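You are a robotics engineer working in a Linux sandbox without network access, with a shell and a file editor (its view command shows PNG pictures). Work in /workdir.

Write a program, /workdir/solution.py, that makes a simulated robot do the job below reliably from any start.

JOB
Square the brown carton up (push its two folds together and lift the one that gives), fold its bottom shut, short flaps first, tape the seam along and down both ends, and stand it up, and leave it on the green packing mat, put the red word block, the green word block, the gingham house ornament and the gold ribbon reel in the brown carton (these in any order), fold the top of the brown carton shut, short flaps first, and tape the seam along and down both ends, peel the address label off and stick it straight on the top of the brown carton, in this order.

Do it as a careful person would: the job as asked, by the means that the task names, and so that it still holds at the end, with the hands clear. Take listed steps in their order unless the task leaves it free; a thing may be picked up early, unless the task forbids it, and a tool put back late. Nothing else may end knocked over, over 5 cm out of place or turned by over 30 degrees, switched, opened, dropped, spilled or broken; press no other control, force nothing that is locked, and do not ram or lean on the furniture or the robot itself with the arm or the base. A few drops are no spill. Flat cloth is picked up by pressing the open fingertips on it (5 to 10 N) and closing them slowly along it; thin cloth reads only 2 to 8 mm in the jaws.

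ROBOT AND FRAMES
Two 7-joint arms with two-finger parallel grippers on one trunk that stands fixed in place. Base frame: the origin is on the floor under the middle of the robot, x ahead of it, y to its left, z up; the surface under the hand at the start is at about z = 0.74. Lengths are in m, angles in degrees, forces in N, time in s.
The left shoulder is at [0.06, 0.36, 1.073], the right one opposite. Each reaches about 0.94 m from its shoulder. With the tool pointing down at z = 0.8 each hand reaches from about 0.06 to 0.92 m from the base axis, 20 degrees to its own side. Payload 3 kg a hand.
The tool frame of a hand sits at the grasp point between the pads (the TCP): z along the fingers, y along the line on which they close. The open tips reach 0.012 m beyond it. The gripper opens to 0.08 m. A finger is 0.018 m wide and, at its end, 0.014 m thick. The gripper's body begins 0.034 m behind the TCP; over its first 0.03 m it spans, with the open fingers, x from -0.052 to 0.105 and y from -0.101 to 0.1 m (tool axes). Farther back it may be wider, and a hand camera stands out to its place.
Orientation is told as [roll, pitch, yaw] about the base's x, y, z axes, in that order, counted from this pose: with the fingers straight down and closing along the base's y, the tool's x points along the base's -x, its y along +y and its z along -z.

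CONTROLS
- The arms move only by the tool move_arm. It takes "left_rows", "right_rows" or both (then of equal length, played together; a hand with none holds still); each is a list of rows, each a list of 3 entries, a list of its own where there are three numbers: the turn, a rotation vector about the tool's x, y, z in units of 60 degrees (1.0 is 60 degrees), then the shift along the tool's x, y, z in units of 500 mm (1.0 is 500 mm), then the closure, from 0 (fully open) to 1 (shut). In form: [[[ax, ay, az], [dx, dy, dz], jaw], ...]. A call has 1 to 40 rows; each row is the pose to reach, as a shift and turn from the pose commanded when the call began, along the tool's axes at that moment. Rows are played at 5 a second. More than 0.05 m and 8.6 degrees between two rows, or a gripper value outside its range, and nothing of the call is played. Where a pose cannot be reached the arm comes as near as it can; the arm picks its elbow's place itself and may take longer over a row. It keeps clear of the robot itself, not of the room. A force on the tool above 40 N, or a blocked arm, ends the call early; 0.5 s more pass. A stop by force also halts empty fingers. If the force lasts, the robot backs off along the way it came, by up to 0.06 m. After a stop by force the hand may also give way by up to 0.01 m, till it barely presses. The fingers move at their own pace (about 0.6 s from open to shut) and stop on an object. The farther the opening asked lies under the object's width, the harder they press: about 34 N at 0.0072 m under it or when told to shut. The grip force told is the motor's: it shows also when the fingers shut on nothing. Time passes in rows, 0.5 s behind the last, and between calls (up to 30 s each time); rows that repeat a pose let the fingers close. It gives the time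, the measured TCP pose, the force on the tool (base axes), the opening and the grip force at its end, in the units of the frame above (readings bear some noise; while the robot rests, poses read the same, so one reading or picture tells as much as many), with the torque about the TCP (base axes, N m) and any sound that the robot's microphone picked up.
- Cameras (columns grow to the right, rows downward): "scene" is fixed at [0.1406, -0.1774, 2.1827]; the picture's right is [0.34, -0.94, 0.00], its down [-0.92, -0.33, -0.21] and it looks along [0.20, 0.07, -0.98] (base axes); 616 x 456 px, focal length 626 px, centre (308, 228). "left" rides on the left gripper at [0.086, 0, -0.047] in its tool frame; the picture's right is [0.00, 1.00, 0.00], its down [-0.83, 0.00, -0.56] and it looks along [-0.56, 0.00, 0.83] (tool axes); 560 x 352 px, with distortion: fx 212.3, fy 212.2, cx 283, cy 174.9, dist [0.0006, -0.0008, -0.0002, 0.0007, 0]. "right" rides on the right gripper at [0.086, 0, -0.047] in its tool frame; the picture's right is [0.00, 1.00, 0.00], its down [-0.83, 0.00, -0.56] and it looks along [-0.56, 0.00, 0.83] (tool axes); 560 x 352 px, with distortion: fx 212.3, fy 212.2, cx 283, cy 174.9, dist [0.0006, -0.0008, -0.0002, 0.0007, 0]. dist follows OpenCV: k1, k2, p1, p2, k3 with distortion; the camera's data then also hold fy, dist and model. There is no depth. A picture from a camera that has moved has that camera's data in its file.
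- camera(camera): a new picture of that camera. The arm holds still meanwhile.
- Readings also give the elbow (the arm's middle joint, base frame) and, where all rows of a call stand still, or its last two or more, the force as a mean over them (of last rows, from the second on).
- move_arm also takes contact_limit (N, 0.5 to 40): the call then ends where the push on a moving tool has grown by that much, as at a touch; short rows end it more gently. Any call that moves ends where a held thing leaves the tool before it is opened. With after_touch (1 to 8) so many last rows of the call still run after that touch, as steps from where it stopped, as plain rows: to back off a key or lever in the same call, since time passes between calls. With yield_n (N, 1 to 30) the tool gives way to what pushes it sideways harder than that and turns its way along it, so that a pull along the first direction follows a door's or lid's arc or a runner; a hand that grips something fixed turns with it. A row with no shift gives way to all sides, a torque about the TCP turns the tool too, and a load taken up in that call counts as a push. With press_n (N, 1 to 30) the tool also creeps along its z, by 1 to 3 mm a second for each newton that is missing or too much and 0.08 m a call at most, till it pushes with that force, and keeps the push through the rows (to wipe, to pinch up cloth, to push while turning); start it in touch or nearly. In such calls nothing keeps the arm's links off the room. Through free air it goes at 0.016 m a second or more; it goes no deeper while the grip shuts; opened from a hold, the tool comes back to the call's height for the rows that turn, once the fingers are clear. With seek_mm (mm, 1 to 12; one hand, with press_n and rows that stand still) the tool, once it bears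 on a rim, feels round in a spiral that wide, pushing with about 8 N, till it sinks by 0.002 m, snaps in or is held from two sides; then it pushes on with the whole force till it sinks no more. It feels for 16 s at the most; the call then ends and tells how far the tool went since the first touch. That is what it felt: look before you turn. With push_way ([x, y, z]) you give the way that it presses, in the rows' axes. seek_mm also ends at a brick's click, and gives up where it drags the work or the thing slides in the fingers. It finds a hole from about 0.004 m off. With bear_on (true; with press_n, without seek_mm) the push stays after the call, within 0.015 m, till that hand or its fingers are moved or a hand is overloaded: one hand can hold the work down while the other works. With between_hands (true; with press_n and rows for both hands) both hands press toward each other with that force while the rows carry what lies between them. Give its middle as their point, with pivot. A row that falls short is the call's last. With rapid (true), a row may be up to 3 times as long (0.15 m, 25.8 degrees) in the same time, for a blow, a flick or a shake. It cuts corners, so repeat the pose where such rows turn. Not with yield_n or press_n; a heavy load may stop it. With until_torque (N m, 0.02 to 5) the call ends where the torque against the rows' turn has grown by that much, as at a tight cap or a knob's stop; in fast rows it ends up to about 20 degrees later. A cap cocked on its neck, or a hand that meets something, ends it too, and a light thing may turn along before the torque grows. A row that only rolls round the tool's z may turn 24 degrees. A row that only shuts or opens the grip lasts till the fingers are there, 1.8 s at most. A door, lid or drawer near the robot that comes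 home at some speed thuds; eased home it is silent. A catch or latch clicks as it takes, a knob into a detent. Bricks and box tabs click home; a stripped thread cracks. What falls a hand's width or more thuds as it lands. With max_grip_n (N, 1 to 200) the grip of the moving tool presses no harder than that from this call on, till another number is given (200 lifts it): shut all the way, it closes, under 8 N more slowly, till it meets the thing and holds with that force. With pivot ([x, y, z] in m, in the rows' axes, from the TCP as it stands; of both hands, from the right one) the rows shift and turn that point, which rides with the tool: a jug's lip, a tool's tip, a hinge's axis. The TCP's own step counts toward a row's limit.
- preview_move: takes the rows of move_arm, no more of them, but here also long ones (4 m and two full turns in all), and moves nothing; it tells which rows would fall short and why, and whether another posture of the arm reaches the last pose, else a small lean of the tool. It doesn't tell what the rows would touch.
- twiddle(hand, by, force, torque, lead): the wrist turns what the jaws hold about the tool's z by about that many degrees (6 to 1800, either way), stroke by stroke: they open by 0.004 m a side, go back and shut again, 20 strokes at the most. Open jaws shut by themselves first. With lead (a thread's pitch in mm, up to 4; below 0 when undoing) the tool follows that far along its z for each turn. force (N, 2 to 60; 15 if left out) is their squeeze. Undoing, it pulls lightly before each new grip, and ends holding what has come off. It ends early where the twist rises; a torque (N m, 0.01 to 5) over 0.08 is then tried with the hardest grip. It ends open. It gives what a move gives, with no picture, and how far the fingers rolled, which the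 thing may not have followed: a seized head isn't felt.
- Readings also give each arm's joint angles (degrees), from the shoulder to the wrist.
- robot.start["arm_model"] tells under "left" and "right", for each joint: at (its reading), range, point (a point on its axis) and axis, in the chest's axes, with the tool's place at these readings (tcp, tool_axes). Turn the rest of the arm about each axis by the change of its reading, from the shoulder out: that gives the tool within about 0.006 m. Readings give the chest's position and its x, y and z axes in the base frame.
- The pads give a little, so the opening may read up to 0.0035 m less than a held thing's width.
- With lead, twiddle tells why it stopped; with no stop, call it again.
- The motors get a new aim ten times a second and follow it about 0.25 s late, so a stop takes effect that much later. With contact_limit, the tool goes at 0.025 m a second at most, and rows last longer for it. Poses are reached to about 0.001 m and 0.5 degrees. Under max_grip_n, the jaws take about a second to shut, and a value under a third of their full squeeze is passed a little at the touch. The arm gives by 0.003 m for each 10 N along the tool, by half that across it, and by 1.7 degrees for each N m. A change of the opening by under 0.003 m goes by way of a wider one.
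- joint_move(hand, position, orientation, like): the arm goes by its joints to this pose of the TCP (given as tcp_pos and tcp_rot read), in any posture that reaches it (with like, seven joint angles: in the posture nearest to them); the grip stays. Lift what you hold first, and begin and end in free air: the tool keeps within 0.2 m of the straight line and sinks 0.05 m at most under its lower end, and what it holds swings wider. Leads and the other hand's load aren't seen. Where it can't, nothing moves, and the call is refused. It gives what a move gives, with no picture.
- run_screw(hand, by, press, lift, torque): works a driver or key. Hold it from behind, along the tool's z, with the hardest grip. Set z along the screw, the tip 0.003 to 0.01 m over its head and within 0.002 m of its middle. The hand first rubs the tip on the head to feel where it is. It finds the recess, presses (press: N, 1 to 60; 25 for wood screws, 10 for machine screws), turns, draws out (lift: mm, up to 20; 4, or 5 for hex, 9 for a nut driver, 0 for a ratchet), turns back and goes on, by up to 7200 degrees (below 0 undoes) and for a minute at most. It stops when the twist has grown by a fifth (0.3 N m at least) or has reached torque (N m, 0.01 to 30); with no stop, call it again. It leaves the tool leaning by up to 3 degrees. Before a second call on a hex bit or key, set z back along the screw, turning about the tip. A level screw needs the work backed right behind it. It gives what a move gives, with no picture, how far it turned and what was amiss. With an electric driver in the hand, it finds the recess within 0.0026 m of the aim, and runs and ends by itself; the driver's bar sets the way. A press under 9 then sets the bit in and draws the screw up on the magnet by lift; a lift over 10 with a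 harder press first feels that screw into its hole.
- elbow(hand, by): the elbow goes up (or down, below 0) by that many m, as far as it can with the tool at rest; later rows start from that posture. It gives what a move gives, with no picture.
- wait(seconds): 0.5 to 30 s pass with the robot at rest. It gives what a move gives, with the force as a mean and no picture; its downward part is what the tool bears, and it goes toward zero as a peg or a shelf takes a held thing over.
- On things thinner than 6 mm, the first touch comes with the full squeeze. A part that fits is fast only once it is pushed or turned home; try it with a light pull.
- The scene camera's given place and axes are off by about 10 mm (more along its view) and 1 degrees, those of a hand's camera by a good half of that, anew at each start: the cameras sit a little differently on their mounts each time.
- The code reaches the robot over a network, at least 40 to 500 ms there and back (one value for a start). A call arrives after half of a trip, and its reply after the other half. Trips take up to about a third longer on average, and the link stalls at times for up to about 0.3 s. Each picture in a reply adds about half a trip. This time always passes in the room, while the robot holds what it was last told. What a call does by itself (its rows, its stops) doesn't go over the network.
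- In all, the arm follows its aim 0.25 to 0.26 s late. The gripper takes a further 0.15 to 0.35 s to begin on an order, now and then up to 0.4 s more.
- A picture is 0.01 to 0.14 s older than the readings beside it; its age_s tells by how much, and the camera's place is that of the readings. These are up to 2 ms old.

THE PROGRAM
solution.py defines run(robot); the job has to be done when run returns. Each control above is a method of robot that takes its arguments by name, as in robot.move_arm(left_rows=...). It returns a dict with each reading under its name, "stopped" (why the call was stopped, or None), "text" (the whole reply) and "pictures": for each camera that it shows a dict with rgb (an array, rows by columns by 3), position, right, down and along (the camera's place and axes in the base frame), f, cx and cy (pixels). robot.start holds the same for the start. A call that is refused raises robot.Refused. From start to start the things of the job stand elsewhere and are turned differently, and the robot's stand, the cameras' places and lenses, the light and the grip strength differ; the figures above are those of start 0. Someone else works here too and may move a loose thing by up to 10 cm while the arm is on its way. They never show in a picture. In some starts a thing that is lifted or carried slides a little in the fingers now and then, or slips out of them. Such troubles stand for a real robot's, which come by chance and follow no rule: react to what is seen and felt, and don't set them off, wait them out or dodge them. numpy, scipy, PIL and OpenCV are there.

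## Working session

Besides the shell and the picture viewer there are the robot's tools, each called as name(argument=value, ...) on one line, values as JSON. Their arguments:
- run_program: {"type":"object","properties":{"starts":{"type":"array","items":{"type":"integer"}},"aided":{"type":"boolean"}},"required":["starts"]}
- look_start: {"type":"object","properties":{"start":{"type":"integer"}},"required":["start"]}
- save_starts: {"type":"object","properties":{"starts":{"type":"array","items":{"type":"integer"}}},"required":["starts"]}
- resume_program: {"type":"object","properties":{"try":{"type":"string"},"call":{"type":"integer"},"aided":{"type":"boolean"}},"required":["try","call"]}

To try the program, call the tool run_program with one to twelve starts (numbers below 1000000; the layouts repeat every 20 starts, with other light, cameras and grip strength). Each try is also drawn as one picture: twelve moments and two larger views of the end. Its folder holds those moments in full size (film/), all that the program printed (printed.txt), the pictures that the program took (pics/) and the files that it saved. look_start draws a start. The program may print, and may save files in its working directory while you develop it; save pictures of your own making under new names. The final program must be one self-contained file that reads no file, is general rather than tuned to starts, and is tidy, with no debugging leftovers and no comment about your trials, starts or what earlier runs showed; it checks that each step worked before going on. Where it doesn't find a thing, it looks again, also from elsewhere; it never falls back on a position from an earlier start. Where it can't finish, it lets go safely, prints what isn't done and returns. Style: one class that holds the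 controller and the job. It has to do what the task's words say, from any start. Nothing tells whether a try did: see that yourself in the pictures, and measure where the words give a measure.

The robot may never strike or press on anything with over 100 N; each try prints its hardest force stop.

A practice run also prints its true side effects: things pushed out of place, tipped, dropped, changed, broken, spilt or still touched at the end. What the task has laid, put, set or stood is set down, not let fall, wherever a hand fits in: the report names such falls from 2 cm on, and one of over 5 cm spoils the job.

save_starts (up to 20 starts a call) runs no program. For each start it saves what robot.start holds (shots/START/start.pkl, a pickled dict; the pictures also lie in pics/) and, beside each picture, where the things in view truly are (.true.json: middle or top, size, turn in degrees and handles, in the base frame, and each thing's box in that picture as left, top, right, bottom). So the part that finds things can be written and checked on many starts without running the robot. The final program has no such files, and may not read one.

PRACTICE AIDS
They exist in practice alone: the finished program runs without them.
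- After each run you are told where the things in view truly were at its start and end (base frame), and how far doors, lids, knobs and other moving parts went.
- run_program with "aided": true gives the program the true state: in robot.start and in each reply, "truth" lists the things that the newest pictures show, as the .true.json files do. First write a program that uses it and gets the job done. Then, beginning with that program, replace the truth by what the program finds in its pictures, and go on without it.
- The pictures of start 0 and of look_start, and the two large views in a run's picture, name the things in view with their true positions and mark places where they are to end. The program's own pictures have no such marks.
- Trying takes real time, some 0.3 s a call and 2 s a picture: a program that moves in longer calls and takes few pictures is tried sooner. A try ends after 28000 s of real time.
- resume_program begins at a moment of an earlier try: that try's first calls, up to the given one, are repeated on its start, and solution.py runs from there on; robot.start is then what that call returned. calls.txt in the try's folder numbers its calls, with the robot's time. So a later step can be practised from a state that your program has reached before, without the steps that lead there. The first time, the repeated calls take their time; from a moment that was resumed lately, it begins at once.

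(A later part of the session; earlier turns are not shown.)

```bash
cd /workdir; cat src/p3*.py src/p4*.py
```

```text
    # -------------------------------------------------------------- squaring

    @staticmethod
    def fold_pose(hand, u, angle, radius=0.148):
        """A hand's pose, from the flat carton's middle, with the end walls raised by `angle`.

        The left fingers are the stop at the left fold. They push the carton along as the
        right fold comes up, and take their fold up a little to make room for the camera.
        """
        slide = np.interp(angle, [8, 78], [0, 0.09])
        if hand == 'left':
            R = leaning(u, np.interp(angle, [46, 86], [0, 38]))
            lift = np.interp(angle, [40, 86], [0, 0.036])
            tip = u * (slide - FLAT_L / 2 + lift / 12) + Z * (TABLE + 0.003 + lift)
            return tip - tip_edge(R, u), R, 0.65
        R = leaning(-u, 10, camera=1)
        hinge = u * (slide + FLAT_L / 2 - SLOT) + Z * (TABLE + 0.003)
        return hinge + radius * (u * cos(angle) + Z * sin(angle)) - tip_edge(R, -u), R, 0.65

    def flat_room(self, middles, yaw, far):
        """How near the flat carton comes to things, to the line x = far or to the table's edge."""
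        steps = np.linspace(-0.5, 0.5, 25)
        rim = np.array([(a * FLAT_L, b * FLAT_W, TABLE) for k in steps
                        for a, b in ((k, -0.5), (k, 0.5), (-0.5, k), (0.5, k))])
        points = middles[..., None, :] + rim @ turn(Z, yaw).T
        return np.minimum.reduce([clearance(points, self.things), far - points[..., 0].max(axis=-1),
                                  middles[..., 0] - self.mat[0] + 0.1])

    def plan_drag(self, middle, yaw):
        """Waypoints (middle, yaw) to the place with most room for squaring."""
        far = max(self.mat[0] + 0.25, middle[0] + (FLAT_L * abs(cos(yaw)) + FLAT_W * abs(sin(yaw))) / 2 + 0.006)
        spots = self.mat + np.array([(x, y, 0) for x in np.arange(-0.06, 0.11, 0.01)
                                     for y in np.arange(-0.12, 0.09, 0.01)])
        goals = []
        for goal_yaw in range(-120, -69, 5):
            room = np.minimum(self.flat_room(spots, goal_yaw, far) + 0.01,
                              self.squaring_room(spots, heading(goal_yaw)))
            cost = (0.0001 * abs(goal_yaw + 90) + 0.03 * np.linalg.norm(spots - self.mat + 0.03 * Y, axis=1)
                    + 0.1 * np.maximum(0.47 - spots[:, 0], 0) - np.minimum(room, 0.022))
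            twist = np.degrees(np.arctan2(spots[:, 1] + 0.34, spots[:, 0] - 0.06)) - goal_yaw
            reach = np.linalg.norm(spots + 0.233 * heading(goal_yaw) - (0.06, -0.36, 0), axis=1)
            cost += 0.003 * np.maximum(twist - 136, 0) + 0.5 * np.maximum(0.315 - reach, 0)
            goals += [(cost[k], spots[k], yaw + wrap(goal_yaw - yaw)) for k in np.argsort(cost)[:100]]
        need = min(self.flat_room(middle, yaw, far) - 0.002, 0.01)
        detours = np.array(sorted(((x, y, 0) for x in np.arange(-0.1, 0.101, 0.02)
                                   for y in np.arange(-0.1, 0.101, 0.02)), key=np.linalg.norm))
        for _, goal, goal_yaw in sorted(goals, key=lambda g: g[0]):
            def way(k, detour):
                return middle + (goal - middle) * k + detour * sin(180 * k), yaw + (goal_yaw - yaw) * k
            free = detours
            for k in np.linspace(1, 0, 13):
                if len(free):
                    free = free[self.flat_room(*way(k, free), far) >= need]
            if len(free):
                return [way(k, free[0]) for k in np.linspace(0, 1, 13)]
        raise Trouble('there is no room to square the carton')

    def squaring_room(self, middles, u):
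        points = []
        for hand in HANDS:
            p, R, jaw = self.fold_pose(hand, u, 2)
            points.append(hand_points(p + u * SIDE[hand] * 0.012, R, jaw))
            points += [hand_points(*self.fold_pose(hand, u, angle)) for angle in (25, 50, 70, 86)]
        return clearance(middles[..., None, :] + np.vstack(points), self.things)

    def drag_flat(self, way):
        """Slides the flat carton along the waypoints under the open fingertips of both hands."""
        mean = (way[0][1] + way[-1][1]) / 2

        def place(hand, middle, yaw, z):
            wrist = yaw - mean + wrap(mean + 90 - 60 * SIDE[hand], 180) + 60 * SIDE[hand]
            return level(middle + SIDE[hand] * 0.115 * heading(yaw + stagger), z), turn(Z, wrist) @ DOWN, 0.0

        costs = {}
        for stagger in (-45, -30, -15, 0, 15, 30, 45):
            poses = [place(hand, *step, TABLE + 0.02) for hand in HANDS for step in way]
            near = min(np.linalg.norm(p[:2] - (0.06, -0.36)) for p, _, _ in poses)
            room = clearance(np.vstack([hand_points(*pose) for pose in poses]), self.things)
            askew = max(abs(wrap(yaw + stagger + 90)) for _, yaw in way)
            costs[stagger] = 0.0002 * askew + 0.5 * max(0.34 - near, 0) - min(room, 0.012)
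        stagger = min(costs, key=costs.get)
        self.hover(place, (*way[0], TABLE + 0.032))
        depth = {}
        for hand in HANDS:
            if not self.move_one(hand, place(hand, *way[0], TABLE + 0.015), contact_limit=3)['stopped']:
                raise Trouble('the flat carton is not under the hand')
            depth[hand] = self.pose(hand)[0][2] - 0.0015
        self.move_both(lambda hand, middle, yaw: place(hand, middle, yaw, depth[hand]), way, speed=0.06, spin=15)
        self.rise(*HANDS)

    def square_up(self):
        self.centre = None
        middle, yaw = self.find_flat()
        for _ in range(5):
            way = self.plan_drag(middle, yaw)
            goal, goal_yaw = way[-1]
            room = self.squaring_room(goal, heading(goal_yaw))
            if room < 0.01 and not self.gun_home:
                self.take_gun()
                self.return_gun(aside=True)
            elif (np.linalg.norm(goal - middle) < 0.035 and abs(wrap(goal_yaw - yaw)) < 12
                  and self.squaring_room(middle, heading(yaw)) > min(room - 0.004, 0.012)):
                break
            else:
                self.drag_flat(way)
            middle, yaw = self.find_flat()
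        self.raise_walls(middle, heading(yaw))
        self.find_carton()

    def raise_walls(self, middle, u):
        """Pushes the folds together, lifts the right one and bends the creases past square."""
        def place(hand, angle, radius=SLOT, out=0.0, up=0.0):
            p, R, jaw = self.fold_pose(hand, u, angle, radius)
            return middle + p + u * SIDE[hand] * out + Z * up, R, jaw

        self.hover(place, (2, SLOT, 0.012, 0.03))
        self.lower(place, [(2, SLOT, 0.012)])
        self.move_both(place, [(2,)], speed=0.03, still=3)
        radius, angle = SLOT, 2.0
        for _ in range(14):
            push = self.force('right') @ u
            if push > 13.5:
                break
            radius -= np.clip((15 - push) * 0.0005, 0.0005, 0.003)
            self.move(right=place('right', angle, radius), speed=0.03, still=3)
        else:
            raise Trouble('the folds of the flat carton were not felt')

        hands = HANDS
        while angle < 150:
            push = self.force('right') @ (u * cos(angle) + Z * sin(angle))
            if angle > 120 and self.force('right') @ (u * sin(angle) - Z * cos(angle)) > 6:
                break
            radius += np.clip((push - np.interp(angle, [10, 30, 65, 80, 92, 125], [16, 12, 12, 17, 15, 4])) * 0.0003,
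                              -0.002, 0.002)
            if not 0.125 < radius < 0.165:
                raise Trouble('the fold slipped off the fingertips')
            angle += 2 if angle < 14 or angle > 126 else 4
            self.move(**{hand: place(hand, angle, radius) for hand in hands}, speed=0.04, still=3)
            if angle >= 86 and len(hands) == 2:
                hands = ('right',)
                self.move(left=self.shifted('left', -0.012 * u), speed=0.02)
                p, R = self.aim['left']
                self.move(left=[(p + 0.06 * Z - 0.03 * u, R), (p + 0.2 * Z - 0.18 * u, leaning(u, 10))], speed=0.15)
                self.move(right=self.aim['right'], still=3)
        self.move(right=[place('right', a, radius + out) for a, out in
                         ((angle - 8, 0.001), (115, 0.002), (100, 0.005), (90, 0.012), (85, 0.06))], speed=0.06)
        self.u = u
        self.centre = level(middle + u * (0.09 - FLAT_L / 2 + HALF_L), LYING)
        self.rise(*HANDS)

    # ------------------------------------------------- carrying and folding

    @staticmethod
    def squeeze_pose(hand, u, hold, rolled=0.0, out=0.0):
        """A hand's pose on its end wall, from the carton's centre, after a roll about its length."""
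        across, up, pitch, tilts = hold
        inward = -SIDE[hand] * u
        T = turn(-u, rolled)
        R = T @ turn(-u, pitch) @ leaning(inward, tilts[hand == 'right'])
        tip = T @ (np.cross(Z, u) * across + Z * up) - inward * (HALF_L + out)
        return tip - R @ vec(-0.009, 0, 0.012), R, 0.72 if pitch else 0.5

    def carry(self, goal, goal_yaw, hold=PLAIN_HOLD, roll=0):
        """Squeezes the end walls between the hands, rolls the carton about its length and sets it down."""
        start, yaw = self.centre, bearing(self.u)

        def place(hand, k, z, out, upright=False):
            u = heading(yaw + wrap(goal_yaw - yaw) * k)
            p, R, jaw = self.squeeze_pose(hand, u, hold, roll * k, out)
            if upright:
                R = turn(u, hold[2] + roll * k) @ R
            return level(start + (goal - start) * k, z) + p, R, jaw

        self.hover(place, (0, start[2] + 0.11, 0.025, roll > 0), ROLL_POSTURES.get(roll))
        self.lower(place, [(0, start[2] + 0.06, 0.025), (0, start[2], 0.016)])
        self.move_both(place, [(0, start[2], -0.003)], speed=0.03, still=3)
        if min(self.force(hand) @ self.u * SIDE[hand] for hand in HANDS) < 1.5:
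            raise Trouble('the carton is not between the hands')
        high = TABLE + 0.16 if roll else start[2] + 0.012
        self.move_both(place, [(0, high, -0.003)], speed=0.1)
        self.move_both(place, [(k, high, -0.003) for k in np.linspace(0, 1, 13)[1:]], speed=0.1, spin=25)
        self.move_both(place, [(1, goal[2] + 0.008, -0.003)], speed=0.08)
        self.move_both(place, [(1, goal[2] - 0.001, -0.003)], speed=0.02, still=2)
        self.move_both(place, [(1, goal[2], 0.016)], speed=0.04)
        self.move_both(place, [(1, goal[2] + 0.06, 0.025), (1, goal[2] + 0.12, 0.025, True)], speed=0.15)
        self.centre, self.u = goal, heading(goal_yaw)
        if roll < 0:
            self.depth, self.flaps = SHUT_END, dict.fromkeys(self.flaps, 0)
        self.rise(*HANDS)
        self.find_carton()

    def spot(self, wish, yaw, holds=(), margin=(0.025, 0.055)):
        """The place nearest to `wish` where the carton and the hands that hold it are clear of things.

        `holds` lists (height of the centre, hold, rolled) for the hands' poses.
        """
        half = vec(HALF_L + margin[0], HALF_W + margin[1], 0)
        points = [np.array([(a, b, 0) for k in np.linspace(-1, 1, 21) for a, b in
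                            ((k, -1), (k, 1), (-1, k), (1, k))]) * half @ turn(Z, yaw).T + Z * (TABLE + 0.02)]
        points += [Z * z + hand_points(*self.squeeze_pose(hand, heading(yaw), hold, rolled, 0.016))
                   for z, hold, rolled in holds for hand in HANDS]
        shifts = np.array([(a, b, 0) for a in np.arange(-0.04, 0.051, 0.005) for b in np.arange(-0.13, 0.08, 0.005)])
        room = clearance(level(wish) + shifts[:, None] + np.vstack(points), self.things)
        cost = np.linalg.norm(shifts * (1.5, 1, 0), axis=1) - 10 * np.minimum(room, 0.012)
        return wish + shifts[cost.argmin()]

    def roll_over(self, hold, roll, goal):
        """Rolls the carton a quarter turn, and sets it down near `goal`."""
        start = self.spot(vec(0.49, -0.14, self.centre[2]), -90, [(self.centre[2], hold, 0)])
        if np.linalg.norm(start - self.centre) > 0.012 or abs(wrap(bearing(self.u) + 90)) > 6:
            self.carry(start, -90, (0, 0.045 if self.centre[2] == LYING else 0.033, 0, (10, 6)))
        self.carry(self.spot(goal, -90, [(goal[2], hold, roll)]), -90, hold, roll)

    def hinge(self, long, inward):
        """The middle of the upper hinge of the long or short flap that folds `inward`."""
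        if long:
            return self.centre + Z * LONG_HINGE - inward * (HALF_W - BOARD / 2)
        return self.centre + Z * SHORT_HINGE - inward * (HALF_L - BOARD / 2)

    def angles(self, long):
        return [self.flaps[long, hand] for hand in HANDS]

    def see_flaps(self, long, expected):
        """The angles at which two flaps have come to rest."""
        self.flaps.update({(long, hand): expected for hand in HANDS})
        self.find_carton(*((48, 9) if long else (9, 48)))
        return self.angles(long)

    def spread(self, long):
        """Bends two flaps outward, each with the inner one of two open fingers."""
        def place(hand, angle, gap=0.0, up=0.0):
            inward = -SIDE[hand] * (np.cross(Z, self.u) if long else self.u)
            R = leaning(-SIDE[hand] * self.u, 12) if long else axes(-Z, -np.cross(Z, self.u))
            R = turn(np.cross(inward, Z), 14) @ R
            along, back = Z * cos(angle) + inward * sin(angle), Z * sin(angle) - inward * cos(angle)
            corner = self.hinge(long, inward) + along * 0.055 - back * (BOARD / 2 + gap)
            finger = R[:, 1] * np.sign(R[:, 1] @ inward) * 0.04
            return corner - tip_edge(R, back) - finger + Z * up, R, 0.0

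        first = max(self.angles(long))
        if first < -33:
            return
        self.hover(place, (first, 0.016, 0.05))
        self.lower(place, [(first, 0.016)])
        self.move_both(place, [(a,) for a in np.linspace(first, -88, 12)[1:]], speed=0.06)
        self.call('wait', seconds=3)
        self.move_both(place, [(-65,), (-45,), (-25, 0, 0.01), (-20, 0, 0.05)], speed=0.12)
        self.rise(*HANDS)
        if max(self.see_flaps(long, -46)) > -33:
            raise Trouble('the flaps do not stay open')

    def flap_pose(self, hand, long, angle, gap=0.0, up=0.0):
        """A hand's pose with its open fingertips on the outside of its flap, folded in by `angle`."""
        inward = -SIDE[hand] * (np.cross(Z, self.u) if long else self.u)
        tilt = np.interp(angle, [0, 60], [20, 35]) if long else np.interp(angle, [60, 120], [8, 0])
        reach = (np.interp(angle, [48, 65], [0.056, 0.04]) if long
                 else np.interp(angle, [0, 70, 110, 160], [0.055, 0.052, 0.038, 0.034]))
        R, slope = leaning(inward, tilt), max(angle, -tilt)
        normal = inward * cos(slope) - Z * sin(slope)
        point = (self.hinge(long, inward) + FLAP * (Z * cos(angle) + inward * sin(angle))
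                 - (FLAP - reach) * (Z * cos(slope) + inward * sin(slope)))
        return point - normal * (BOARD / 2 + gap) - tip_edge(R, normal) + Z * up, R, 0.3

    def fold(self, long):
        """Folds two flaps in, each hand from its own side, and holds them till their creases have set."""
        def place(hand, *step):
            return self.flap_pose(hand, long, *step)

        first, last = min(self.angles(long)), 90 if long else 162
        self.hover(place, (first, 0.02, 0.05))
        self.lower(place, [(first, 0.02)])
        self.move_both(place, [(a,) for a in np.linspace(first, last, int(last - first) // 9 + 2)], speed=0.05)
        self.call('wait', seconds=5)
        back = [(70,), (50,), (35, 0.005), (30, 0.02, 0.03)] if long else [(140,), (120,), (100,), (90, 0, 0.01)]
        self.move_both(place, back, speed=0.1)
        self.rise(*HANDS)
        if min(self.see_flaps(long, 46 if long else 90)) < (35 if long else 82):
            raise Trouble('the flaps spring back too far')

    def fold_shut(self):
        """Folds the short flaps, turns the carton to where it can be taped, and folds the long ones."""
        def turn_to(yaw):
            holds = [(UPRIGHT, PLAIN_HOLD, 0)] if self.centre[2] == UPRIGHT else []
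            self.carry(self.spot(vec(0.54, -0.13, self.centre[2]), yaw, holds, (0.03, 0.02)), yaw)

        if bearing(self.u) < -125:
            turn_to(-90)
        self.spread(LONG)
        self.fold(SHORT)
        turn_to(-145)
        self.fold(LONG)
```

```bash
cd /workdir; cat src/p5*.py src/p6*.py
```

```text
    # ---------------------------------------------------------------- taping

    @staticmethod
    def gun_grasp(place, yaw):
        """The right hand's pose on the handle of the gun as it lies."""
        return level(place + heading(yaw) * GUN_GRIP, GUN_HEIGHT), leaning(heading(yaw), GUN_TILT)

    def gun_pose(self, along, up, lean, across=0.0):
        """The right hand's pose with the roller's axle at this place over the carton's top.

        The gun travels along u, handle first; `lean` is its slope from the upright.
        """
        nose, side = -Z * cos(lean) - self.u * sin(lean), np.cross(Z, self.u)
        gun = np.column_stack([nose, np.cross(side, nose), side])
        roller = self.centre + self.u * along + side * across + Z * (LONG_HINGE + BOARD / 2 + up)
        return roller - gun @ (ROLLER - X * GUN_GRIP), gun @ leaning(X, GUN_TILT)

    def holder_pose(self, along, angle=90, up=0.0):
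        """The left hand's pose with a fingertip on each long flap, the flaps folded in by `angle`.

        The fingers stand aslant across the seam, so that the hand can lean away from the other arm.
        """
        w = np.cross(Z, self.u)
        finger = w * (HALF_W - BOARD / 2 - 0.058 * sin(angle)) + self.u * (0.02 if along > 0 else 0)
        tilt = np.interp(angle, [50, 85], [18, 30]) if along > 0 else 20
        R = leaning(unit(np.cross(Z, finger)) * np.sign(along), tilt, -np.sign(along))
        tips = self.centre + self.u * along + Z * (LONG_HINGE + BOARD / 2 + 0.058 * cos(angle) + up)
        return tips - tip_edge(R, -Z), R, max(1 - np.linalg.norm(finger) / 0.04, 0)

    def has_gun(self):
        return self.jaw['right'] == 1 and 0.012 < self.read['right_grip_width'] < 0.03

    def take_gun(self):
        """Comes down behind the handle and slides up to it, till its tail rests against the hand."""
        self.park('left')
        self.find('tape gun', self.things['tape gun'][0])
        p, R = self.gun_grasp(*self.things['tape gun'])
        self.swing('right', (p + 0.25 * Z, R))
        self.move(right=(p + 0.13 * Z, R, 0.0))
        p, R = self.follow('tape gun', 'right', (p, R))
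        ahead = heading(self.things['tape gun'][1])
        self.move(right=(p - 0.016 * ahead + 0.05 * Z, R, 0.3), speed=0.15)
        if self.move(right=(p - 0.016 * ahead, R), contact_limit=6)['stopped']:
            raise Trouble('something is in the way of the hand')
        self.move(right=(p + 0.002 * ahead, R), speed=0.02)
        self.grip('right', 1.0, max_grip_n=200)
        if not self.has_gun():
            raise Trouble('the tape gun is not in the hand')
        self.gun_home = self.gun_home or self.things['tape gun']
        self.move(right=(p + 0.02 * Z, R), speed=0.05)
        self.move(right=(p + 0.33 * Z, R), speed=0.15)

    def return_gun(self, aside=False):
        """Lays the gun down where it was taken from, or for the time being farther from the mat."""
        place, yaw = self.gun_home
        if aside:
            place = vec(place[0], min(place[1] - 0.03, self.mat[1] - 0.37), 0)
        p, R = self.gun_grasp(place, yaw)
        self.move(right=(p + 0.33 * Z, R))
        self.swing('right', self.aim['right'])
        self.move(right=(p + 0.04 * Z, R), speed=0.15)
        if not self.has_gun():
            raise Trouble('the tape gun has slipped out of the hand')
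        self.move(right=(p, R), speed=0.03)
        self.grip('right', 0.3)
        self.things['tape gun'], self.gun_home = (place, yaw), self.gun_home if aside else None
        self.move(right=(p + 0.07 * Z, R), speed=0.1)
        self.rise('right')

    def hold_down(self, along):
        self.move(left=self.holder_pose(along, 90, -0.001), speed=0.03)
        self.move(left=self.aim['left'], still=7, press_n=15, bear_on=True,
                  push_way=(self.aim['left'][1].T @ -Z).tolist())

    def run_roller(self, pose, normal, gain, offset, stations, push):
        """Presses the roller on a face and rolls it through the stations; returns the last offset.

        pose(station, offset) is the hand's pose, with the offset counted along the face's normal.
        """
        self.move(right=pose(stations[0], offset), speed=0.05, still=3)
        first, self.sounds = offset, ''
        for station in stations:
            for _ in range(16):
                if not self.has_gun():
                    raise Trouble('the tape gun has slipped out of the hand')
                offset -= np.clip((push - (self.force('right') - self.gun_weight) @ normal) * gain, -0.002, 0.002)
                if abs(first - offset) > 0.03:
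                    raise Trouble('the tape roller does not find the carton')
                self.move(right=pose(station, offset), speed=0.03, spin=15, still=4)
                if (self.force('right') - self.gun_weight) @ normal > push - 1:
                    break
        if 'rip' not in self.sounds:
            raise Trouble('the tape does not run')
        return offset

    def tape_seam(self):
        """Tapes up one end, along the seam and down the other, with the left hand holding the flaps."""
        u, w = self.u, np.cross(Z, self.u)
        p, R, jaw = self.holder_pose(0.072, 44, 0.045)
        self.swing('left', (p - 0.17 * w + 0.03 * Z, R))
        self.move(right=[self.gun_pose(0.1, 0.09, 35), self.gun_pose(-0.155, 0.12, 30)])
        self.swing('right', self.aim['right'], TAPING_POSTURE)
        self.move(right=[self.gun_pose(-0.16, 0.02, 12), self.gun_pose(-0.15, -0.02, 3)], still=8)
        self.gun_weight = self.force('right')

        self.move(left=[(p - 0.07 * w, R, jaw), (p, R), self.holder_pose(0.072, 44, 0.012)], speed=0.12)
        self.move(left=[self.holder_pose(0.072, angle) for angle in range(44, 90, 7)], speed=0.02)
        self.hold_down(0.072)

        self.move(right=self.gun_pose(-0.145, -0.047, 3), speed=0.1)
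        out = self.run_roller(lambda up, out: self.gun_pose(-out, up, 3), -u, 0.001, 0.134,
                              np.linspace(-0.047, -0.008, 5), 5.5)
        self.move(right=[self.gun_pose(-out - 0.011, -0.008, 3), self.gun_pose(-out - 0.011, 0.02, 3),
                         self.gun_pose(-0.106, 0.022, 3)], speed=0.05)

        def on_top(along, up):
            return self.gun_pose(along, up, np.interp(along, [-0.106, -0.05, -0.01, 0.1], [3, -22, -22, 55]))
        up = self.run_roller(on_top, Z, 0.0003, 0.02, np.linspace(-0.106, -0.01, 9), 7)
        self.move(left=self.holder_pose(0.072, 90, 0.02), speed=0.04)
        p, R, _ = self.holder_pose(0.072, 90, 0.05)
        self.move(left=[(p, R), (p - 0.2 * w + 0.05 * Z, R)], speed=0.15)
        self.run_roller(on_top, Z, 0.0003, up, np.linspace(-0.01, 0.106, 13), 7)

        p, R, jaw = self.holder_pose(-0.05, 90, 0.06)
        self.move(left=[(p - 0.15 * w + 0.05 * Z, R, jaw), (p, R), self.holder_pose(-0.05, 90, 0.012)], speed=0.15)
        self.hold_down(-0.05)
        self.move(right=[self.gun_pose(0.106, 0.022, 55), self.gun_pose(0.134, 0.02, 65),
                         self.gun_pose(0.134, -0.008, 68)], speed=0.05, spin=15)
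        out = self.run_roller(lambda up, out: self.gun_pose(out, up, 68), u, 0.0004, 0.132,
                              np.linspace(-0.008, -0.047, 5), 6)
        self.move(right=self.gun_pose(out + 0.11, -0.04, 68), speed=0.05)
        self.move(right=self.gun_pose(out + 0.1, 0.1, 50, 0.05), speed=0.1)
        self.move(left=self.holder_pose(-0.05, 90, 0.03), speed=0.05)
        self.rise('left')

    def tape(self):
        self.take_gun()
        self.tape_seam()
        self.park('left')
        self.return_gun()
        if min(self.see_flaps(LONG, 88)) < 80:
            raise Trouble('the tape does not hold the flaps')

    # --------------------------------------------------------------- packing

    @staticmethod
    def item_pose(name, middle, T, gap, pitch=None):
        """The left hand's pose on a thing whose axes T run across it, along it and up."""
        length, width, height = ITEMS[name]
        grasp = vec(0, 0.007 * (length > 0.08), height / 2 - 0.001)
        R = T @ leaning(Y, SLOTS[name][-1] if pitch is None else pitch, camera=1)
        return middle + T @ grasp, R, max(1 - (width + 2 * gap) / 0.08, 0)

    @staticmethod
    def strain(p, R):
        """What it costs the left arm to reach a pose near its limits, counted as lost room."""
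        wrist = level(p - 0.21 * R[:, 2] - vec(0.06, 0.36, 0))
        twist = abs(wrap(bearing(R[:, 0]) - bearing(wrist) + 225))
        return 0.00002 * twist + 0.002 * max(twist - 150, 0) + 0.2 * max(0.3 - np.linalg.norm(wrist), 0)

    def item_grasp(self, name, things, loose=False):
        """The best pose for picking a thing up among the others, and the hand's room in it.

        A loose grasp may be askew, and serves only to move the thing to a better place.
        """
        place, yaw = things[name]
        middle = level(place, TABLE + ITEMS[name][2] / 2)
        skews = range(0, 180, 20) if 'reel' in name else [0, -30, 30] + [90] * ('house' in name) if loose else [0]
        ways = [(pitch, roll) for pitch in (0, 15, 30) for roll in (0, -8, 8)] if loose else [(None, 0)]
        options = []
        for skew, side, (pitch, roll) in itertools.product(skews, (-90, 90), ways):
            pose = self.item_pose(name, middle, turn(Z, yaw + side + skew) @ turn(Y, roll), 0.01 + 0.01 * loose, pitch)
            room = clearance(hand_points(*pose), {other: things[other] for other in things if other != name})
            cost = self.strain(*pose[:2]) - min(room, 0.012) + loose * (0.003 * (skew != 0) + 0.0004 * abs(roll))
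            options.append((cost, pose, room))
        return min(options, key=lambda option: option[0])[1:]

    def packing_spot(self):
        """The place on the mat where the open carton is least in the way of picking the things up."""
        def cost(centre):
            things = {**self.things, 'open carton': (level(centre), -90)}
            room = 0.0
            for name in SLOTS:
                room += min(self.item_grasp(name, things)[1], 0.015)
                del things[name]
            return 0.05 * np.linalg.norm(level(centre) - vec(0.52, -0.14, 0)) + max(-0.25 - centre[1], 0) - room

        return min((level(self.mat + vec(x, y, 0), UPRIGHT) for x in np.arange(-0.07, 0.071, 0.02)
                    for y in np.arange(-0.08, 0.081, 0.02) if 0.46 < self.mat[0] + x < 0.53), key=cost)

    def check_hold(self, name):
        if self.read['left_grip_width'] < min(ITEMS[name][1], 0.036) - 0.006:
            self.carried = None
            raise Trouble('the %s is not in the hand' % name)

    def lift(self, name, pose):
        """Picks a thing up from the table with the left hand."""
        p, R, _ = pose
        self.swing('left', (level(p, self.free_height()), R))
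        self.move(left=(p + 0.1 * Z, R, 0.0), speed=0.15)
        p, R, jaw = self.follow(name, 'left', pose)
        self.move(left=(p + 0.04 * Z, R, jaw), speed=0.1)
        if self.move(left=(p, R), contact_limit=5)['stopped']:
            raise Trouble('something is in the way of the hand')
        self.grip('left', 1.0, max_grip_n=200)
        self.carried = p, R, jaw
        self.check_hold(name)
        self.move(left=self.shifted('left', 0.015 * Z), speed=0.04)
        self.move(left=(level(p, self.free_height()), R), speed=0.12)
        self.check_hold(name)

    def set_down(self, pose, like=None):
        """Lowers what the left hand holds and lets it go."""
        p, R, jaw = pose
        self.swing('left', (level(p, self.free_height()), R), like)
        self.move(left=(p + 0.045 * Z, R), speed=0.1)
        self.move(left=(p, R), contact_limit=5)
        if self.pose('left')[0][2] > p[2] + 0.006:
            raise Trouble('something is in the way of setting a thing down')
        width = self.read['left_grip_width']
        self.grip('left', jaw)
        self.carried = None
        self.move(left=self.shifted('left', 0.03 * Z), speed=0.04)
        self.rise('left')
        if width < 0.01:
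            raise Trouble('a thing has slipped out of the hand')

    def make_room(self, name, things):
        """Moves a thing to a place where the hand can take it as the carton needs."""
        (p, R, jaw), _ = self.item_grasp(name, things, loose=True)
        place, yaw = things[name]
        others = {other: things[other] for other in things if other != name}
        options = []
        for x, y, angle in itertools.product(np.arange(-0.11, 0.1, 0.03), np.arange(0.22, 0.41, 0.03), range(-90, 91, 45)):
            goal, T = self.mat + vec(x, y, 0), turn(Z, angle)
            pose = goal + T @ (p - place) + 0.001 * Z, T @ R, jaw
            rooms = [clearance(hand_points(*pose), others), clearance(level(goal, TABLE)[None], others) - 0.05]
            regrasp, room = self.item_grasp(name, {**things, name: (goal, yaw + angle)})
            cost = self.strain(*pose[:2]) + self.strain(*regrasp[:2]) + 0.02 * np.linalg.norm(goal - place)
            options.append((cost - 2 * min(*rooms, 0.015) - min(room, 0.03), pose, (goal, yaw + angle)))
        _, pose, thing = min(options, key=lambda option: option[0])
        self.lift(name, (p, R, jaw))
        self.set_down(pose)
        self.things[name] = thing

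    def pack(self, name):
        """Takes a thing from the table and sets it down at its place in the carton."""
        self.park('right')
        for moves in range(3):
            self.find(name, self.things[name][0])
            things = {**self.things, 'open carton': (level(self.centre), bearing(self.u))}
            pose, room = self.item_grasp(name, things)
            if room > 0.006 or moves == 2:
                break
            self.make_room(name, things)
        self.lift(name, pose)
        facing, along, across, up, roll, yaw, _ = SLOTS[name]
        F = turn(Z, bearing(self.u) + facing)
        middle = level(self.centre, FLOOR) + F @ vec(along, across, up + ITEMS[name][2] / 2)
        self.set_down(self.item_pose(name, middle, F @ turn(Z, yaw) @ turn(Y, -roll), 0.007),
                      [45, 30, 15, 100, 0, 40, facing - 110])
        del self.things[name]
        self.find_carton()
```

```bash
cd /workdir; cat src/p7*.py src/p8*.py src/p9.py dev/d.py dev/y1.py dev/y4.py dev/logs.sh; ls runs | tail -30
```

```text
    # ------------------------------------------------------------- labelling

    @staticmethod
    def pinch(ahead):
        """The left hand's axes for holding the label, with its far end lying `ahead`."""
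        return axes(ahead * cos(55) - Z * sin(55), np.cross(ahead, Z))

    def peel_label(self):
        """Pinches the label's free end, one finger under it, and draws it off the feeder."""
        self.park('right')
        self.find('label feeder', self.things['label feeder'][0])
        place, yaw = self.things['label feeder']
        ahead = heading(yaw)
        R = self.pinch(ahead)
        p = level(place - 0.027 * ahead, LABEL_HEIGHT + 0.003) - 0.012 * R[:, 2]
        self.swing('left', (p - 0.05 * ahead + 0.14 * Z, R),
                   [60, 38, -30, 120, 120, 16, -10] if yaw < -10 else [40, 35, -15, 110, -70, 28, -155])
        p, R = self.follow('label feeder', 'left', (p, R))
        self.move(left=(p - 0.05 * ahead, R, 0.6), speed=0.1)
        if self.move(left=(p, R), contact_limit=6)['stopped']:
            raise Trouble('something is in the way of the hand')
        self.move(left=(p + 0.002 * Z, R, 0.85), still=3)
        self.move(left=(p + 0.004 * Z, R, 1.0), still=4, max_grip_n=200)
        self.move(left=self.shifted('left', -0.1 * R[:, 2]), speed=0.025)
        self.move(left=self.shifted('left', 0.1 * Z))

    def label_offset(self):
        """How the hand must shift and turn, in its own axes, to make up for how the label sits in it."""
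        p, R = self.aim['left']
        middle = p + 0.043 * R[:, 2]
        flat = vec(-0.043, 0, LABEL_HEIGHT), axes(X, -Y)
        for eye in (0.16 * self.u + 0.14 * Z, 0.13 * self.u + 0.17 * Z - 0.05 * X):
            view = reframed(self.look('right', middle + eye, middle), (p, R), flat)
            place, yaw, score = self.fit([view], self.label_model, np.zeros(3), 0, 0.02, 25, 0.05, 0.004)
            if score > 0.55:
                T = turn(Z, -yaw)
                return flat[1].T @ (T @ (flat[0] - place) - flat[0]), flat[1].T @ T @ flat[1]
        raise Trouble('the label is not in the hand')

    def lay_label(self):
        """Sets the label's far end on the top beside the seam, lays it down backward and lets go."""
        def place(angle, up=0.0):
            reach = np.interp(angle, [12, 55], [0.071, 0.076])
            tip = middle + 0.048 * self.u + reach * (Z * sin(angle) - self.u * cos(angle))
            return tip - 0.012 * R[:, 2] + R @ shift + Z * up, R @ twist

        middle = self.centre - 0.034 * np.cross(Z, self.u) + SHUT_END * Z
        R, shift, twist = self.pinch(self.u), np.zeros(3), np.eye(3)
        self.swing('left', place(55, 0.1), [53, 35, -12, 105, 86, 37, -27])
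        self.move(left=place(55, 0.03), speed=0.1)
        shift, twist = self.label_offset()
        self.park('right')
        self.move(left=[place(55, 0.015), place(55)], speed=0.03, still=2)
        self.move(left=[place(angle) for angle in np.linspace(55, 12, 7)], speed=0.02, still=2)
        self.grip('left', 0.8)
        self.move(left=self.shifted('left', -0.045 * self.u), speed=0.01)
        self.rise('left')

    def label_on_top(self):
        """The label's middle and yaw on the carton's top, or None."""
        top = self.centre + SHUT_END * Z
        for attempt in range(2):
            views = [reframed(view, (top, DOWN), (level(top, LABEL_HEIGHT), DOWN))
                     for view in self.look_at(top, attempt)]
            place, yaw, score = self.fit(views, self.label_model, level(top), bearing(self.u), 0.09, 45, 0.05)
            if score > 0.7:
                return level(place, top[2]), yaw
        return None

    def press_label(self):
        found = self.label_on_top()
        if not found:
            raise Trouble('the label is not on the carton')
        middle, yaw = found
        R = leaning(heading(yaw), 8)
        self.park('right')
        spots = [middle + heading(yaw) * along - tip_edge(R, -Z) for along in np.linspace(0.036, -0.036, 6)]
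        self.swing('left', (spots[0] + 0.1 * Z, R))
        for p in spots:
            self.move(left=(p + 0.01 * Z, R, 0.72), speed=0.1)
            self.move(left=(p - 0.008 * Z, R), contact_limit=6)
            self.move(left=(p + 0.01 * Z, R), speed=0.05)
        self.rise('left')
        if abs(wrap(yaw - bearing(self.u))) > 6:
            raise Trouble('the label is askew')

    def label(self):
        self.peel_label()
        self.lay_label()

    # --------------------------------------------------------------- the job

    def turn_bottom_up(self):
        if self.centre[2] == LYING:
            self.roll_over(ROLL_HOLDS[0], 90, vec(0.49, -0.14, UPENDED))

    def stand_up(self):
        if self.centre[2] == UPENDED:
            self.roll_over(ROLL_HOLDS[1], -90, vec(0.49, -0.14, LYING))
        if self.centre[2] == LYING:
            self.roll_over(ROLL_HOLDS[2], -90, self.packing_spot())

    def open_top(self):
        self.spread(LONG)
        self.spread(SHORT)

    def put_on_mat(self):
        wish = vec(np.clip(self.mat[0], 0.5, 0.53), np.clip(-0.16, *(self.mat[1] + (-0.04, 0.04))), UPRIGHT)
        self.carry(self.spot(wish, -90, [(UPRIGHT, PLAIN_HOLD, 0)], (0.02, 0.02)), -90)
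        if (abs(self.centre - self.mat)[:2] + (HALF_W, HALF_L) > MAT[2]).any():
            raise Trouble('the carton is not on the mat')

    def retreat(self):
        """Takes the hands clear, and sets down what they hold."""
        for hand in HANDS:
            holding = self.has_gun() if hand == 'right' else self.carried
            if self.jaw[hand] == 1 and not holding:
                self.grip(hand, 0.4)
            self.move_one(hand, self.shifted(hand, 0.02 * Z - 0.01 * self.aim[hand][1][:, 2]), speed=0.04)
        self.rise(*HANDS)
        if self.has_gun():
            self.move(right=self.shifted('right', 0.1 * Z))
            self.park('left')
            self.return_gun()
        if self.carried:
            self.set_down(self.carried)

    def persist(self, step, *args):
        """Does a step; where it goes wrong, clears the hands, looks afresh and tries again."""
        for tries_left in range(3, -1, -1):
            try:
                return step(*args)
            except Trouble as trouble:
                if not tries_left:
                    raise
                print('Trying again, because %s.' % trouble)
            self.retreat()
            if self.centre is not None and step != self.square_up:
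                self.find_carton(90, 90)

    def steps(self):
        return [('find the things', self.survey),
                ('square the carton up', self.square_up),
                ('turn it bottom up', self.turn_bottom_up),
                ('fold its bottom shut', self.fold_shut),
                ('tape its bottom', self.tape),
                ('stand it up', self.stand_up),
                ('open its top', self.open_top),
                *(('put the %s in' % name, self.pack, name) for name in SLOTS),
                ('fold its top shut', self.fold_shut),
                ('tape its top', self.tape),
                ('leave it on the mat', self.put_on_mat),
                ('stick the label on', self.label),
                ('press the label down', self.press_label)]

    def work(self):
        steps = self.steps()
        try:
            while steps:
                self.persist(*steps[0][1:])
                steps.pop(0)
            for hand in HANDS:
                self.park(hand)
            print('The job is done.')
        except (Trouble, self.robot.Refused) as trouble:
            print('Stopped, because %s. Not done: %s.' % (trouble, ', '.join(step[0] for step in steps)))
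            try:
                self.retreat()
            except (Trouble, self.robot.Refused) as trouble:
                print('The hands are not clear, because %s.' % trouble)


def run(robot):
    Packer(robot).work()


import json, os, sys, traceback, pickle
def fmt(x):
    if isinstance(x,np.ndarray): return np.array2string(x,precision=3,suppress_small=True,separator=',').replace(' ','')
    return '%.3f'%x if isinstance(x,float) else str(x)
class Dev(Packer):
    def __init__(s,robot):
        s.f=open('log.txt','a'); s.n=0; s.T={}; s.now={}; s.tf=open('truth.jsonl','a'); s.npic=0; s.quiet=None
        s.note(robot.start)
        if 'left_tcp_pos' not in robot.start:
            r=robot.wait(seconds=0.5); s.n+=1; s.note(r); robot.start=r
        super().__init__(robot)
        r=s.read
        s.jaw={h:(0.0 if r[h+'_grip_width']>0.078 else 1.0 if r[h+'_grip_force']>1 else float(np.clip(1-r[h+'_grip_width']/0.08,0,1))) for h in HANDS}
    def log(s,*a): s.f.write('#%d '%s.n+' '.join(fmt(x) for x in a)+'\n'); s.f.flush()
    def note(s,r):
        tr=r.get('truth')
        if tr is not None:
            if isinstance(tr,dict): tr=tr.get('things',tr)
            s.now={t['name']:t for t in tr}; s.T.update(s.now)
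            s.tf.write(json.dumps({'n':s.n,'t':r.get('t'),'truth':tr})+'\n'); s.tf.flush()
    def call(s,control,**a):
        s.n+=1
        r=super().call(control,**a); s.note(r)
        keys=('t:','left_','right_','chest','left joints','right joints','stops so far')
        ex=[l for l in r['text'].split('\n') if l and not l.startswith(keys)] if control!='camera' else []
        if s.quiet is not None and control=='move_arm':
            s.quiet.append('%d'%round(np.linalg.norm(s.force('right')-s.gun_weight))+'r'*('rip' in r['text'])+'S'*('snap' in r['text'])); ex=[l for l in ex if 'heard' not in l]
        if ex and not (r['stopped'] and 'contact_limit' in a and 'heard' not in r['text']): s.log(' !','|'.join(ex)[:200])
        if control=='camera':
            for c,P in r['pictures'].items():
                if c==a['camera']:
                    name='p%03d_%s'%(s.n,c); cv2.imwrite(name+'.png',P['rgb'][:,:,::-1])
                    d={k:(v.tolist() if isinstance(v,np.ndarray) else v) for k,v in P.items() if k!='rgb'}
                    if c!='scene': p,R=s.pose(c); d.update(jaw=s.jaw[c],tcp=p.tolist(),R=R.tolist(),mount=s.mount[c].tolist(),width=s.read[c+'_grip_width'])
                    d['truth']=s.T; json.dump(d,open(name+'.json','w'))
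        return r
    def q(s,h): return np.round(s.read[h+'_joint angles']).astype(int)
    def hinges(s): return ' '.join('%s=%d'%(''.join(w[0] for w in k.split()[2:]),t['now']) for k,t in sorted(s.now.items()) if 'now' in t and (t['now'] or 'wall' in k))
    def st(s,tag=''):
        s.call('wait',seconds=0.5); s.log(tag,'t=%d'%s.read['t'],'L',s.force('left').round(1),'R',s.force('right').round(1),s.hinges())
    def pic(s,c): return s.call('camera',camera=c)['pictures'][c]
    def dump(s,key='carton'):
        for k,t in sorted(s.now.items()):
            if key in k and 'leaflet' not in k: s.log('  ',k.replace('brown carton ',''),*[vec(*t[q]) if isinstance(t[q],list) else t[q] for q in ('centre','pivot','top','now','yaw','tilt') if q in t])
    def true_things(s):
        T=s.T
        for k in ITEMS:
            if k in T: s.things[k]=(level(T[k]['centre']),T[k]['yaw']+90*('house' in k))
        if 'address label' in T and (T['address label']['tilt']<9 and T['address label']['centre'][2]<0.82): s.things['label feeder']=(level(T['address label']['centre']),T['address label']['yaw']+90)
        for k in T:
            if k.endswith('tape gun'): s.things['tape gun']=(level(T[k]['handles'][0]),T[k]['yaw'])
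        if 'green packing mat' in T: s.mat=level(T['green packing mat']['top'])
def guarded(robot,fn,cls=None):
    d=(cls or Dev)(robot)
    try: fn(d)
    except Exception as e:
        d.log('EXC',repr(e)[:300],[ (f.name,f.lineno) for f in traceback.extract_tb(e.__traceback__)][-5:],d.q('left'),d.q('right'))
    d.log('END t=%d'%d.read['t'])
class Aided(Dev):
    """vision in control; errors against the truth are logged; assist replaces bad results"""
    assist=False
    def tflat(d):
        t=d.T['brown carton inside']; u=heading(t['yaw']); v=np.cross(Z,u)
        return level(t['top'])+0.044*v+u*(FLAT_L/2-0.11),t['yaw']
    def tthing(d,k):
        old,m=d.things,d.mat; d.things={}; d.true_things(); r=d.things.get(k); d.things,d.mat=old,m; return r
    def tcarton(d):
        N={k.replace('brown carton ',''):t for k,t in d.now.items() if k.startswith('brown carton ') and 'flap' in k}
        yaw=bearing(d.u); z=d.centre[2]
        ax=[vec(*t['axis']) for k,t in N.items() if k.split()[0] in('front','back')]
        if not ax: return None
        u=unit(level(sum(a*np.sign(a@heading(yaw)) for a in ax))); w=np.cross(Z,u); cs=[]
        for k,t in N.items():
            p=level(t['pivot']); s=k.split()[0]
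            if s in('left','right'): c=p+u*0.1115*(1 if s=='left' else -1)
            elif z==LYING: c=p
            else: c=p-w*0.0765*(1 if (s=='back')==(z==UPENDED) else -1)
            if z==LYING: c=c+w*(0.051 if s in('front','back') else 0.047)*(1 if 'bottom' in k else -1)
            cs.append(c)
        end='bottom' if z==UPENDED else 'top'; f={}
        for key,s in zip(d.flaps,(('front','back') if z==UPENDED else ('back','front'))+('left','right')):
            t=d.T.get('brown carton %s %s flap'%(s,end)); f[key]=t['now'] if t else d.flaps[key]
        return level(np.mean(cs,0),z),u,f
    def persist(d,step,*a):
        d.log('==',step.__name__,*a,'t=%d'%d.read['t']); 
        def wrapped(*a):
            try: return step(*a)
            except Trouble as e:
                d.log('TROUBLE',str(e)[:150],[(f.name,f.lineno) for f in traceback.extract_tb(e.__traceback__)][1:-1][-3:],d.q('left'),d.q('right'),d.hinges()); raise
        class W:
            def __call__(s,*a): return wrapped(*a)
            def __eq__(s,o): return step==o
            def __ne__(s,o): return step!=o
        super().persist(W(),*a); d.save(step.__name__)
    def save(d,tag):
        pickle.dump({k:getattr(d,k) for k in STATE},open('state_%03d_%s.pkl'%(d.n,tag),'wb'))
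    def fit(d,*a,**k):
        d.last=super().fit(*a,**k); return d.last
    def calibrate(d,*a):
        r=super().calibrate(*a); t=d.T.get('green packing mat'); d.cal=('cal %.2f'%(r*1000),t and ((d.mat-level(t['top']))*1000)[:2].round(1),d.mat); return r
    def survey(d):
        try: super().survey()
        finally: d.log(*getattr(d,'cal',()))
    def match(d,name,views,near,reach):
        ok=super().match(name,views,near,reach); p,y,s=d.last; t=d.tthing(name)
        e=t and vec(*((p-t[0])*1000)[:2],0 if 'reel' in name else wrap(y-t[1],180))
        if not ok or not t or len(views)==1 or abs(e).max()>5: d.log(' ',name.split()[-1 if 'word' not in name else 0],ok,'%.2f'%s,p[:2],'%d'%y,'err',e.round(0) if t else None)
        return ok
    def find_flat(d):
        m,y=super().find_flat(); t=d.tflat() if d.T else (m,y); d.log('  flat %.2f'%d.last[2],m[:2],'%d'%y,'err',((m-t[0])*1000)[:2].round(1),'%.1f'%wrap(y-t[1])); return m,y
    def fit_carton(d,*a):
        r=super().fit_carton(*a); d.sc.append('%.2f'%r[0]); return r
    def find_carton(d,*a):
        d.sc=[]; c0,u0,f0=d.centre,d.u,dict(d.flaps); n0=d.n; err=None
        try: super().find_carton(*a)
        except Trouble as e: err=e
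        t=d.tcarton() if d.now else None
        pickle.dump(dict(centre=c0,u=u0,flaps=f0,depth=d.depth,spans=a,true=t,n=(n0,d.n),jaw=dict(d.jaw)),open('look_%03d.pkl'%n0,'wb'))
        o=['  carton',*d.sc,d.centre[:2],'%d'%bearing(d.u),'moved',((d.centre-c0)*1000)[:2].round(0),[int(v) for v in d.flaps.values()]]
        if t:
            e=(d.centre-t[0])*1000; o+=['err',e[:2].round(1),'%.1f'%wrap(bearing(d.u)-bearing(t[1])),[int(v) for v in t[2].values()],'w%d'%d.T.get('brown carton back wall',{'now':0})['now']]
            if d.assist: d.centre,d.u,d.flaps=t; err=None
        d.log(*o)
        if err: raise err
    def run_roller(d,pose,normal,*a):
        n=d.n; d.quiet=[]
        try: o=super().run_roller(pose,normal,*a)
        finally: q=d.quiet; d.quiet=None; d.log('  roller',n,' '.join(q),d.read['right_grip_width'],d.rel('red tape gun','right'))
        return o
    def rel(d,name,hand):
        t=d.now.get(name)
        if not t: return None
        p,R=d.pose(hand); return (R.T@(vec(*t['centre'])-p)*1000).round(0),t.get('tilt')
    def check_hold(d,name):
        d.log('  hold',d.read['left_grip_width'],*(d.rel(name,'left') or ())); d.held=name; super().check_hold(name)
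    def set_down(d,*a):
        try: super().set_down(*a)
        finally:
            t=d.T.get(d.held)
            if t: c=vec(*t['centre'])-level(d.centre,FLOOR); d.log('  set',(vec(c@d.u,c@np.cross(Z,d.u),c[2])*1000).round(0),t['yaw'],t['tilt'])
    def label_offset(d):
        try: r=super().label_offset(); d.log('  offset',(r[0]*1000).round(1),Rotation.from_matrix(r[1]).as_rotvec(degrees=True).round(1)); return r
        finally: d.log('  in hand %.2f'%d.last[2],d.rel('address label','left'))
    def label_on_top(d):
        r=super().label_on_top(); t=d.T.get('address label'); d.log('  label %.2f'%d.last[2],r and (r[0]-d.centre,'%.1f'%wrap(r[1]-bearing(d.u))),t and (vec(*t['centre'])-d.centre,t['yaw'],t['tilt'],t['foot_top_z'])); return r
STATE=('mount','things','mat','centre','u','flaps','depth','gun_home')
def resume(d,state,first):
    for k,v in state.items(): setattr(d,k,v)
    steps=d.steps(); k=[i for i,s in enumerate(steps) if first in s[0]][0]; d.steps=lambda: steps[k:]
def job(d):
    d.assist=True; d.work()
def run(robot): guarded(robot,job,Aided)
def job(d):
    d.call('wait',seconds=4); p,R=d.aim['right']; d.log(d.q('right'),d.read['right_grip_width'],d.jaw)
    d.jaw['right']=1.0
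    r=d.move(right=(p-0.29*Z,R),speed=0.15); d.log(r['text'][-700:]); d.dump('gun')
def run(robot): guarded(robot,job,Dev)
#!/bin/bash
# logs.sh [pattern] : logs of the last batch
n=$(ls /workdir/runs | sort | tail -1 | cut -c1-3)
for d in /workdir/runs/${n}_*; do echo "### $(basename $d)"; egrep "${1:-.}" $d/log.txt | cut -c1-${2:-200}; done
057_start26
057_start28
057_start29
057_start31
057_start37
058_start40
058_start42
058_start49
058_start50
059_start41
059_start49
060_start41
060_start49
061_start42
061_start45
061_start49
061_start50
062_start47
062_start51
062_start54
062_start61
063_start100
063_start102
063_start103
063_start104
063_start105
063_start106
063_start108
063_start61
064_start61
```

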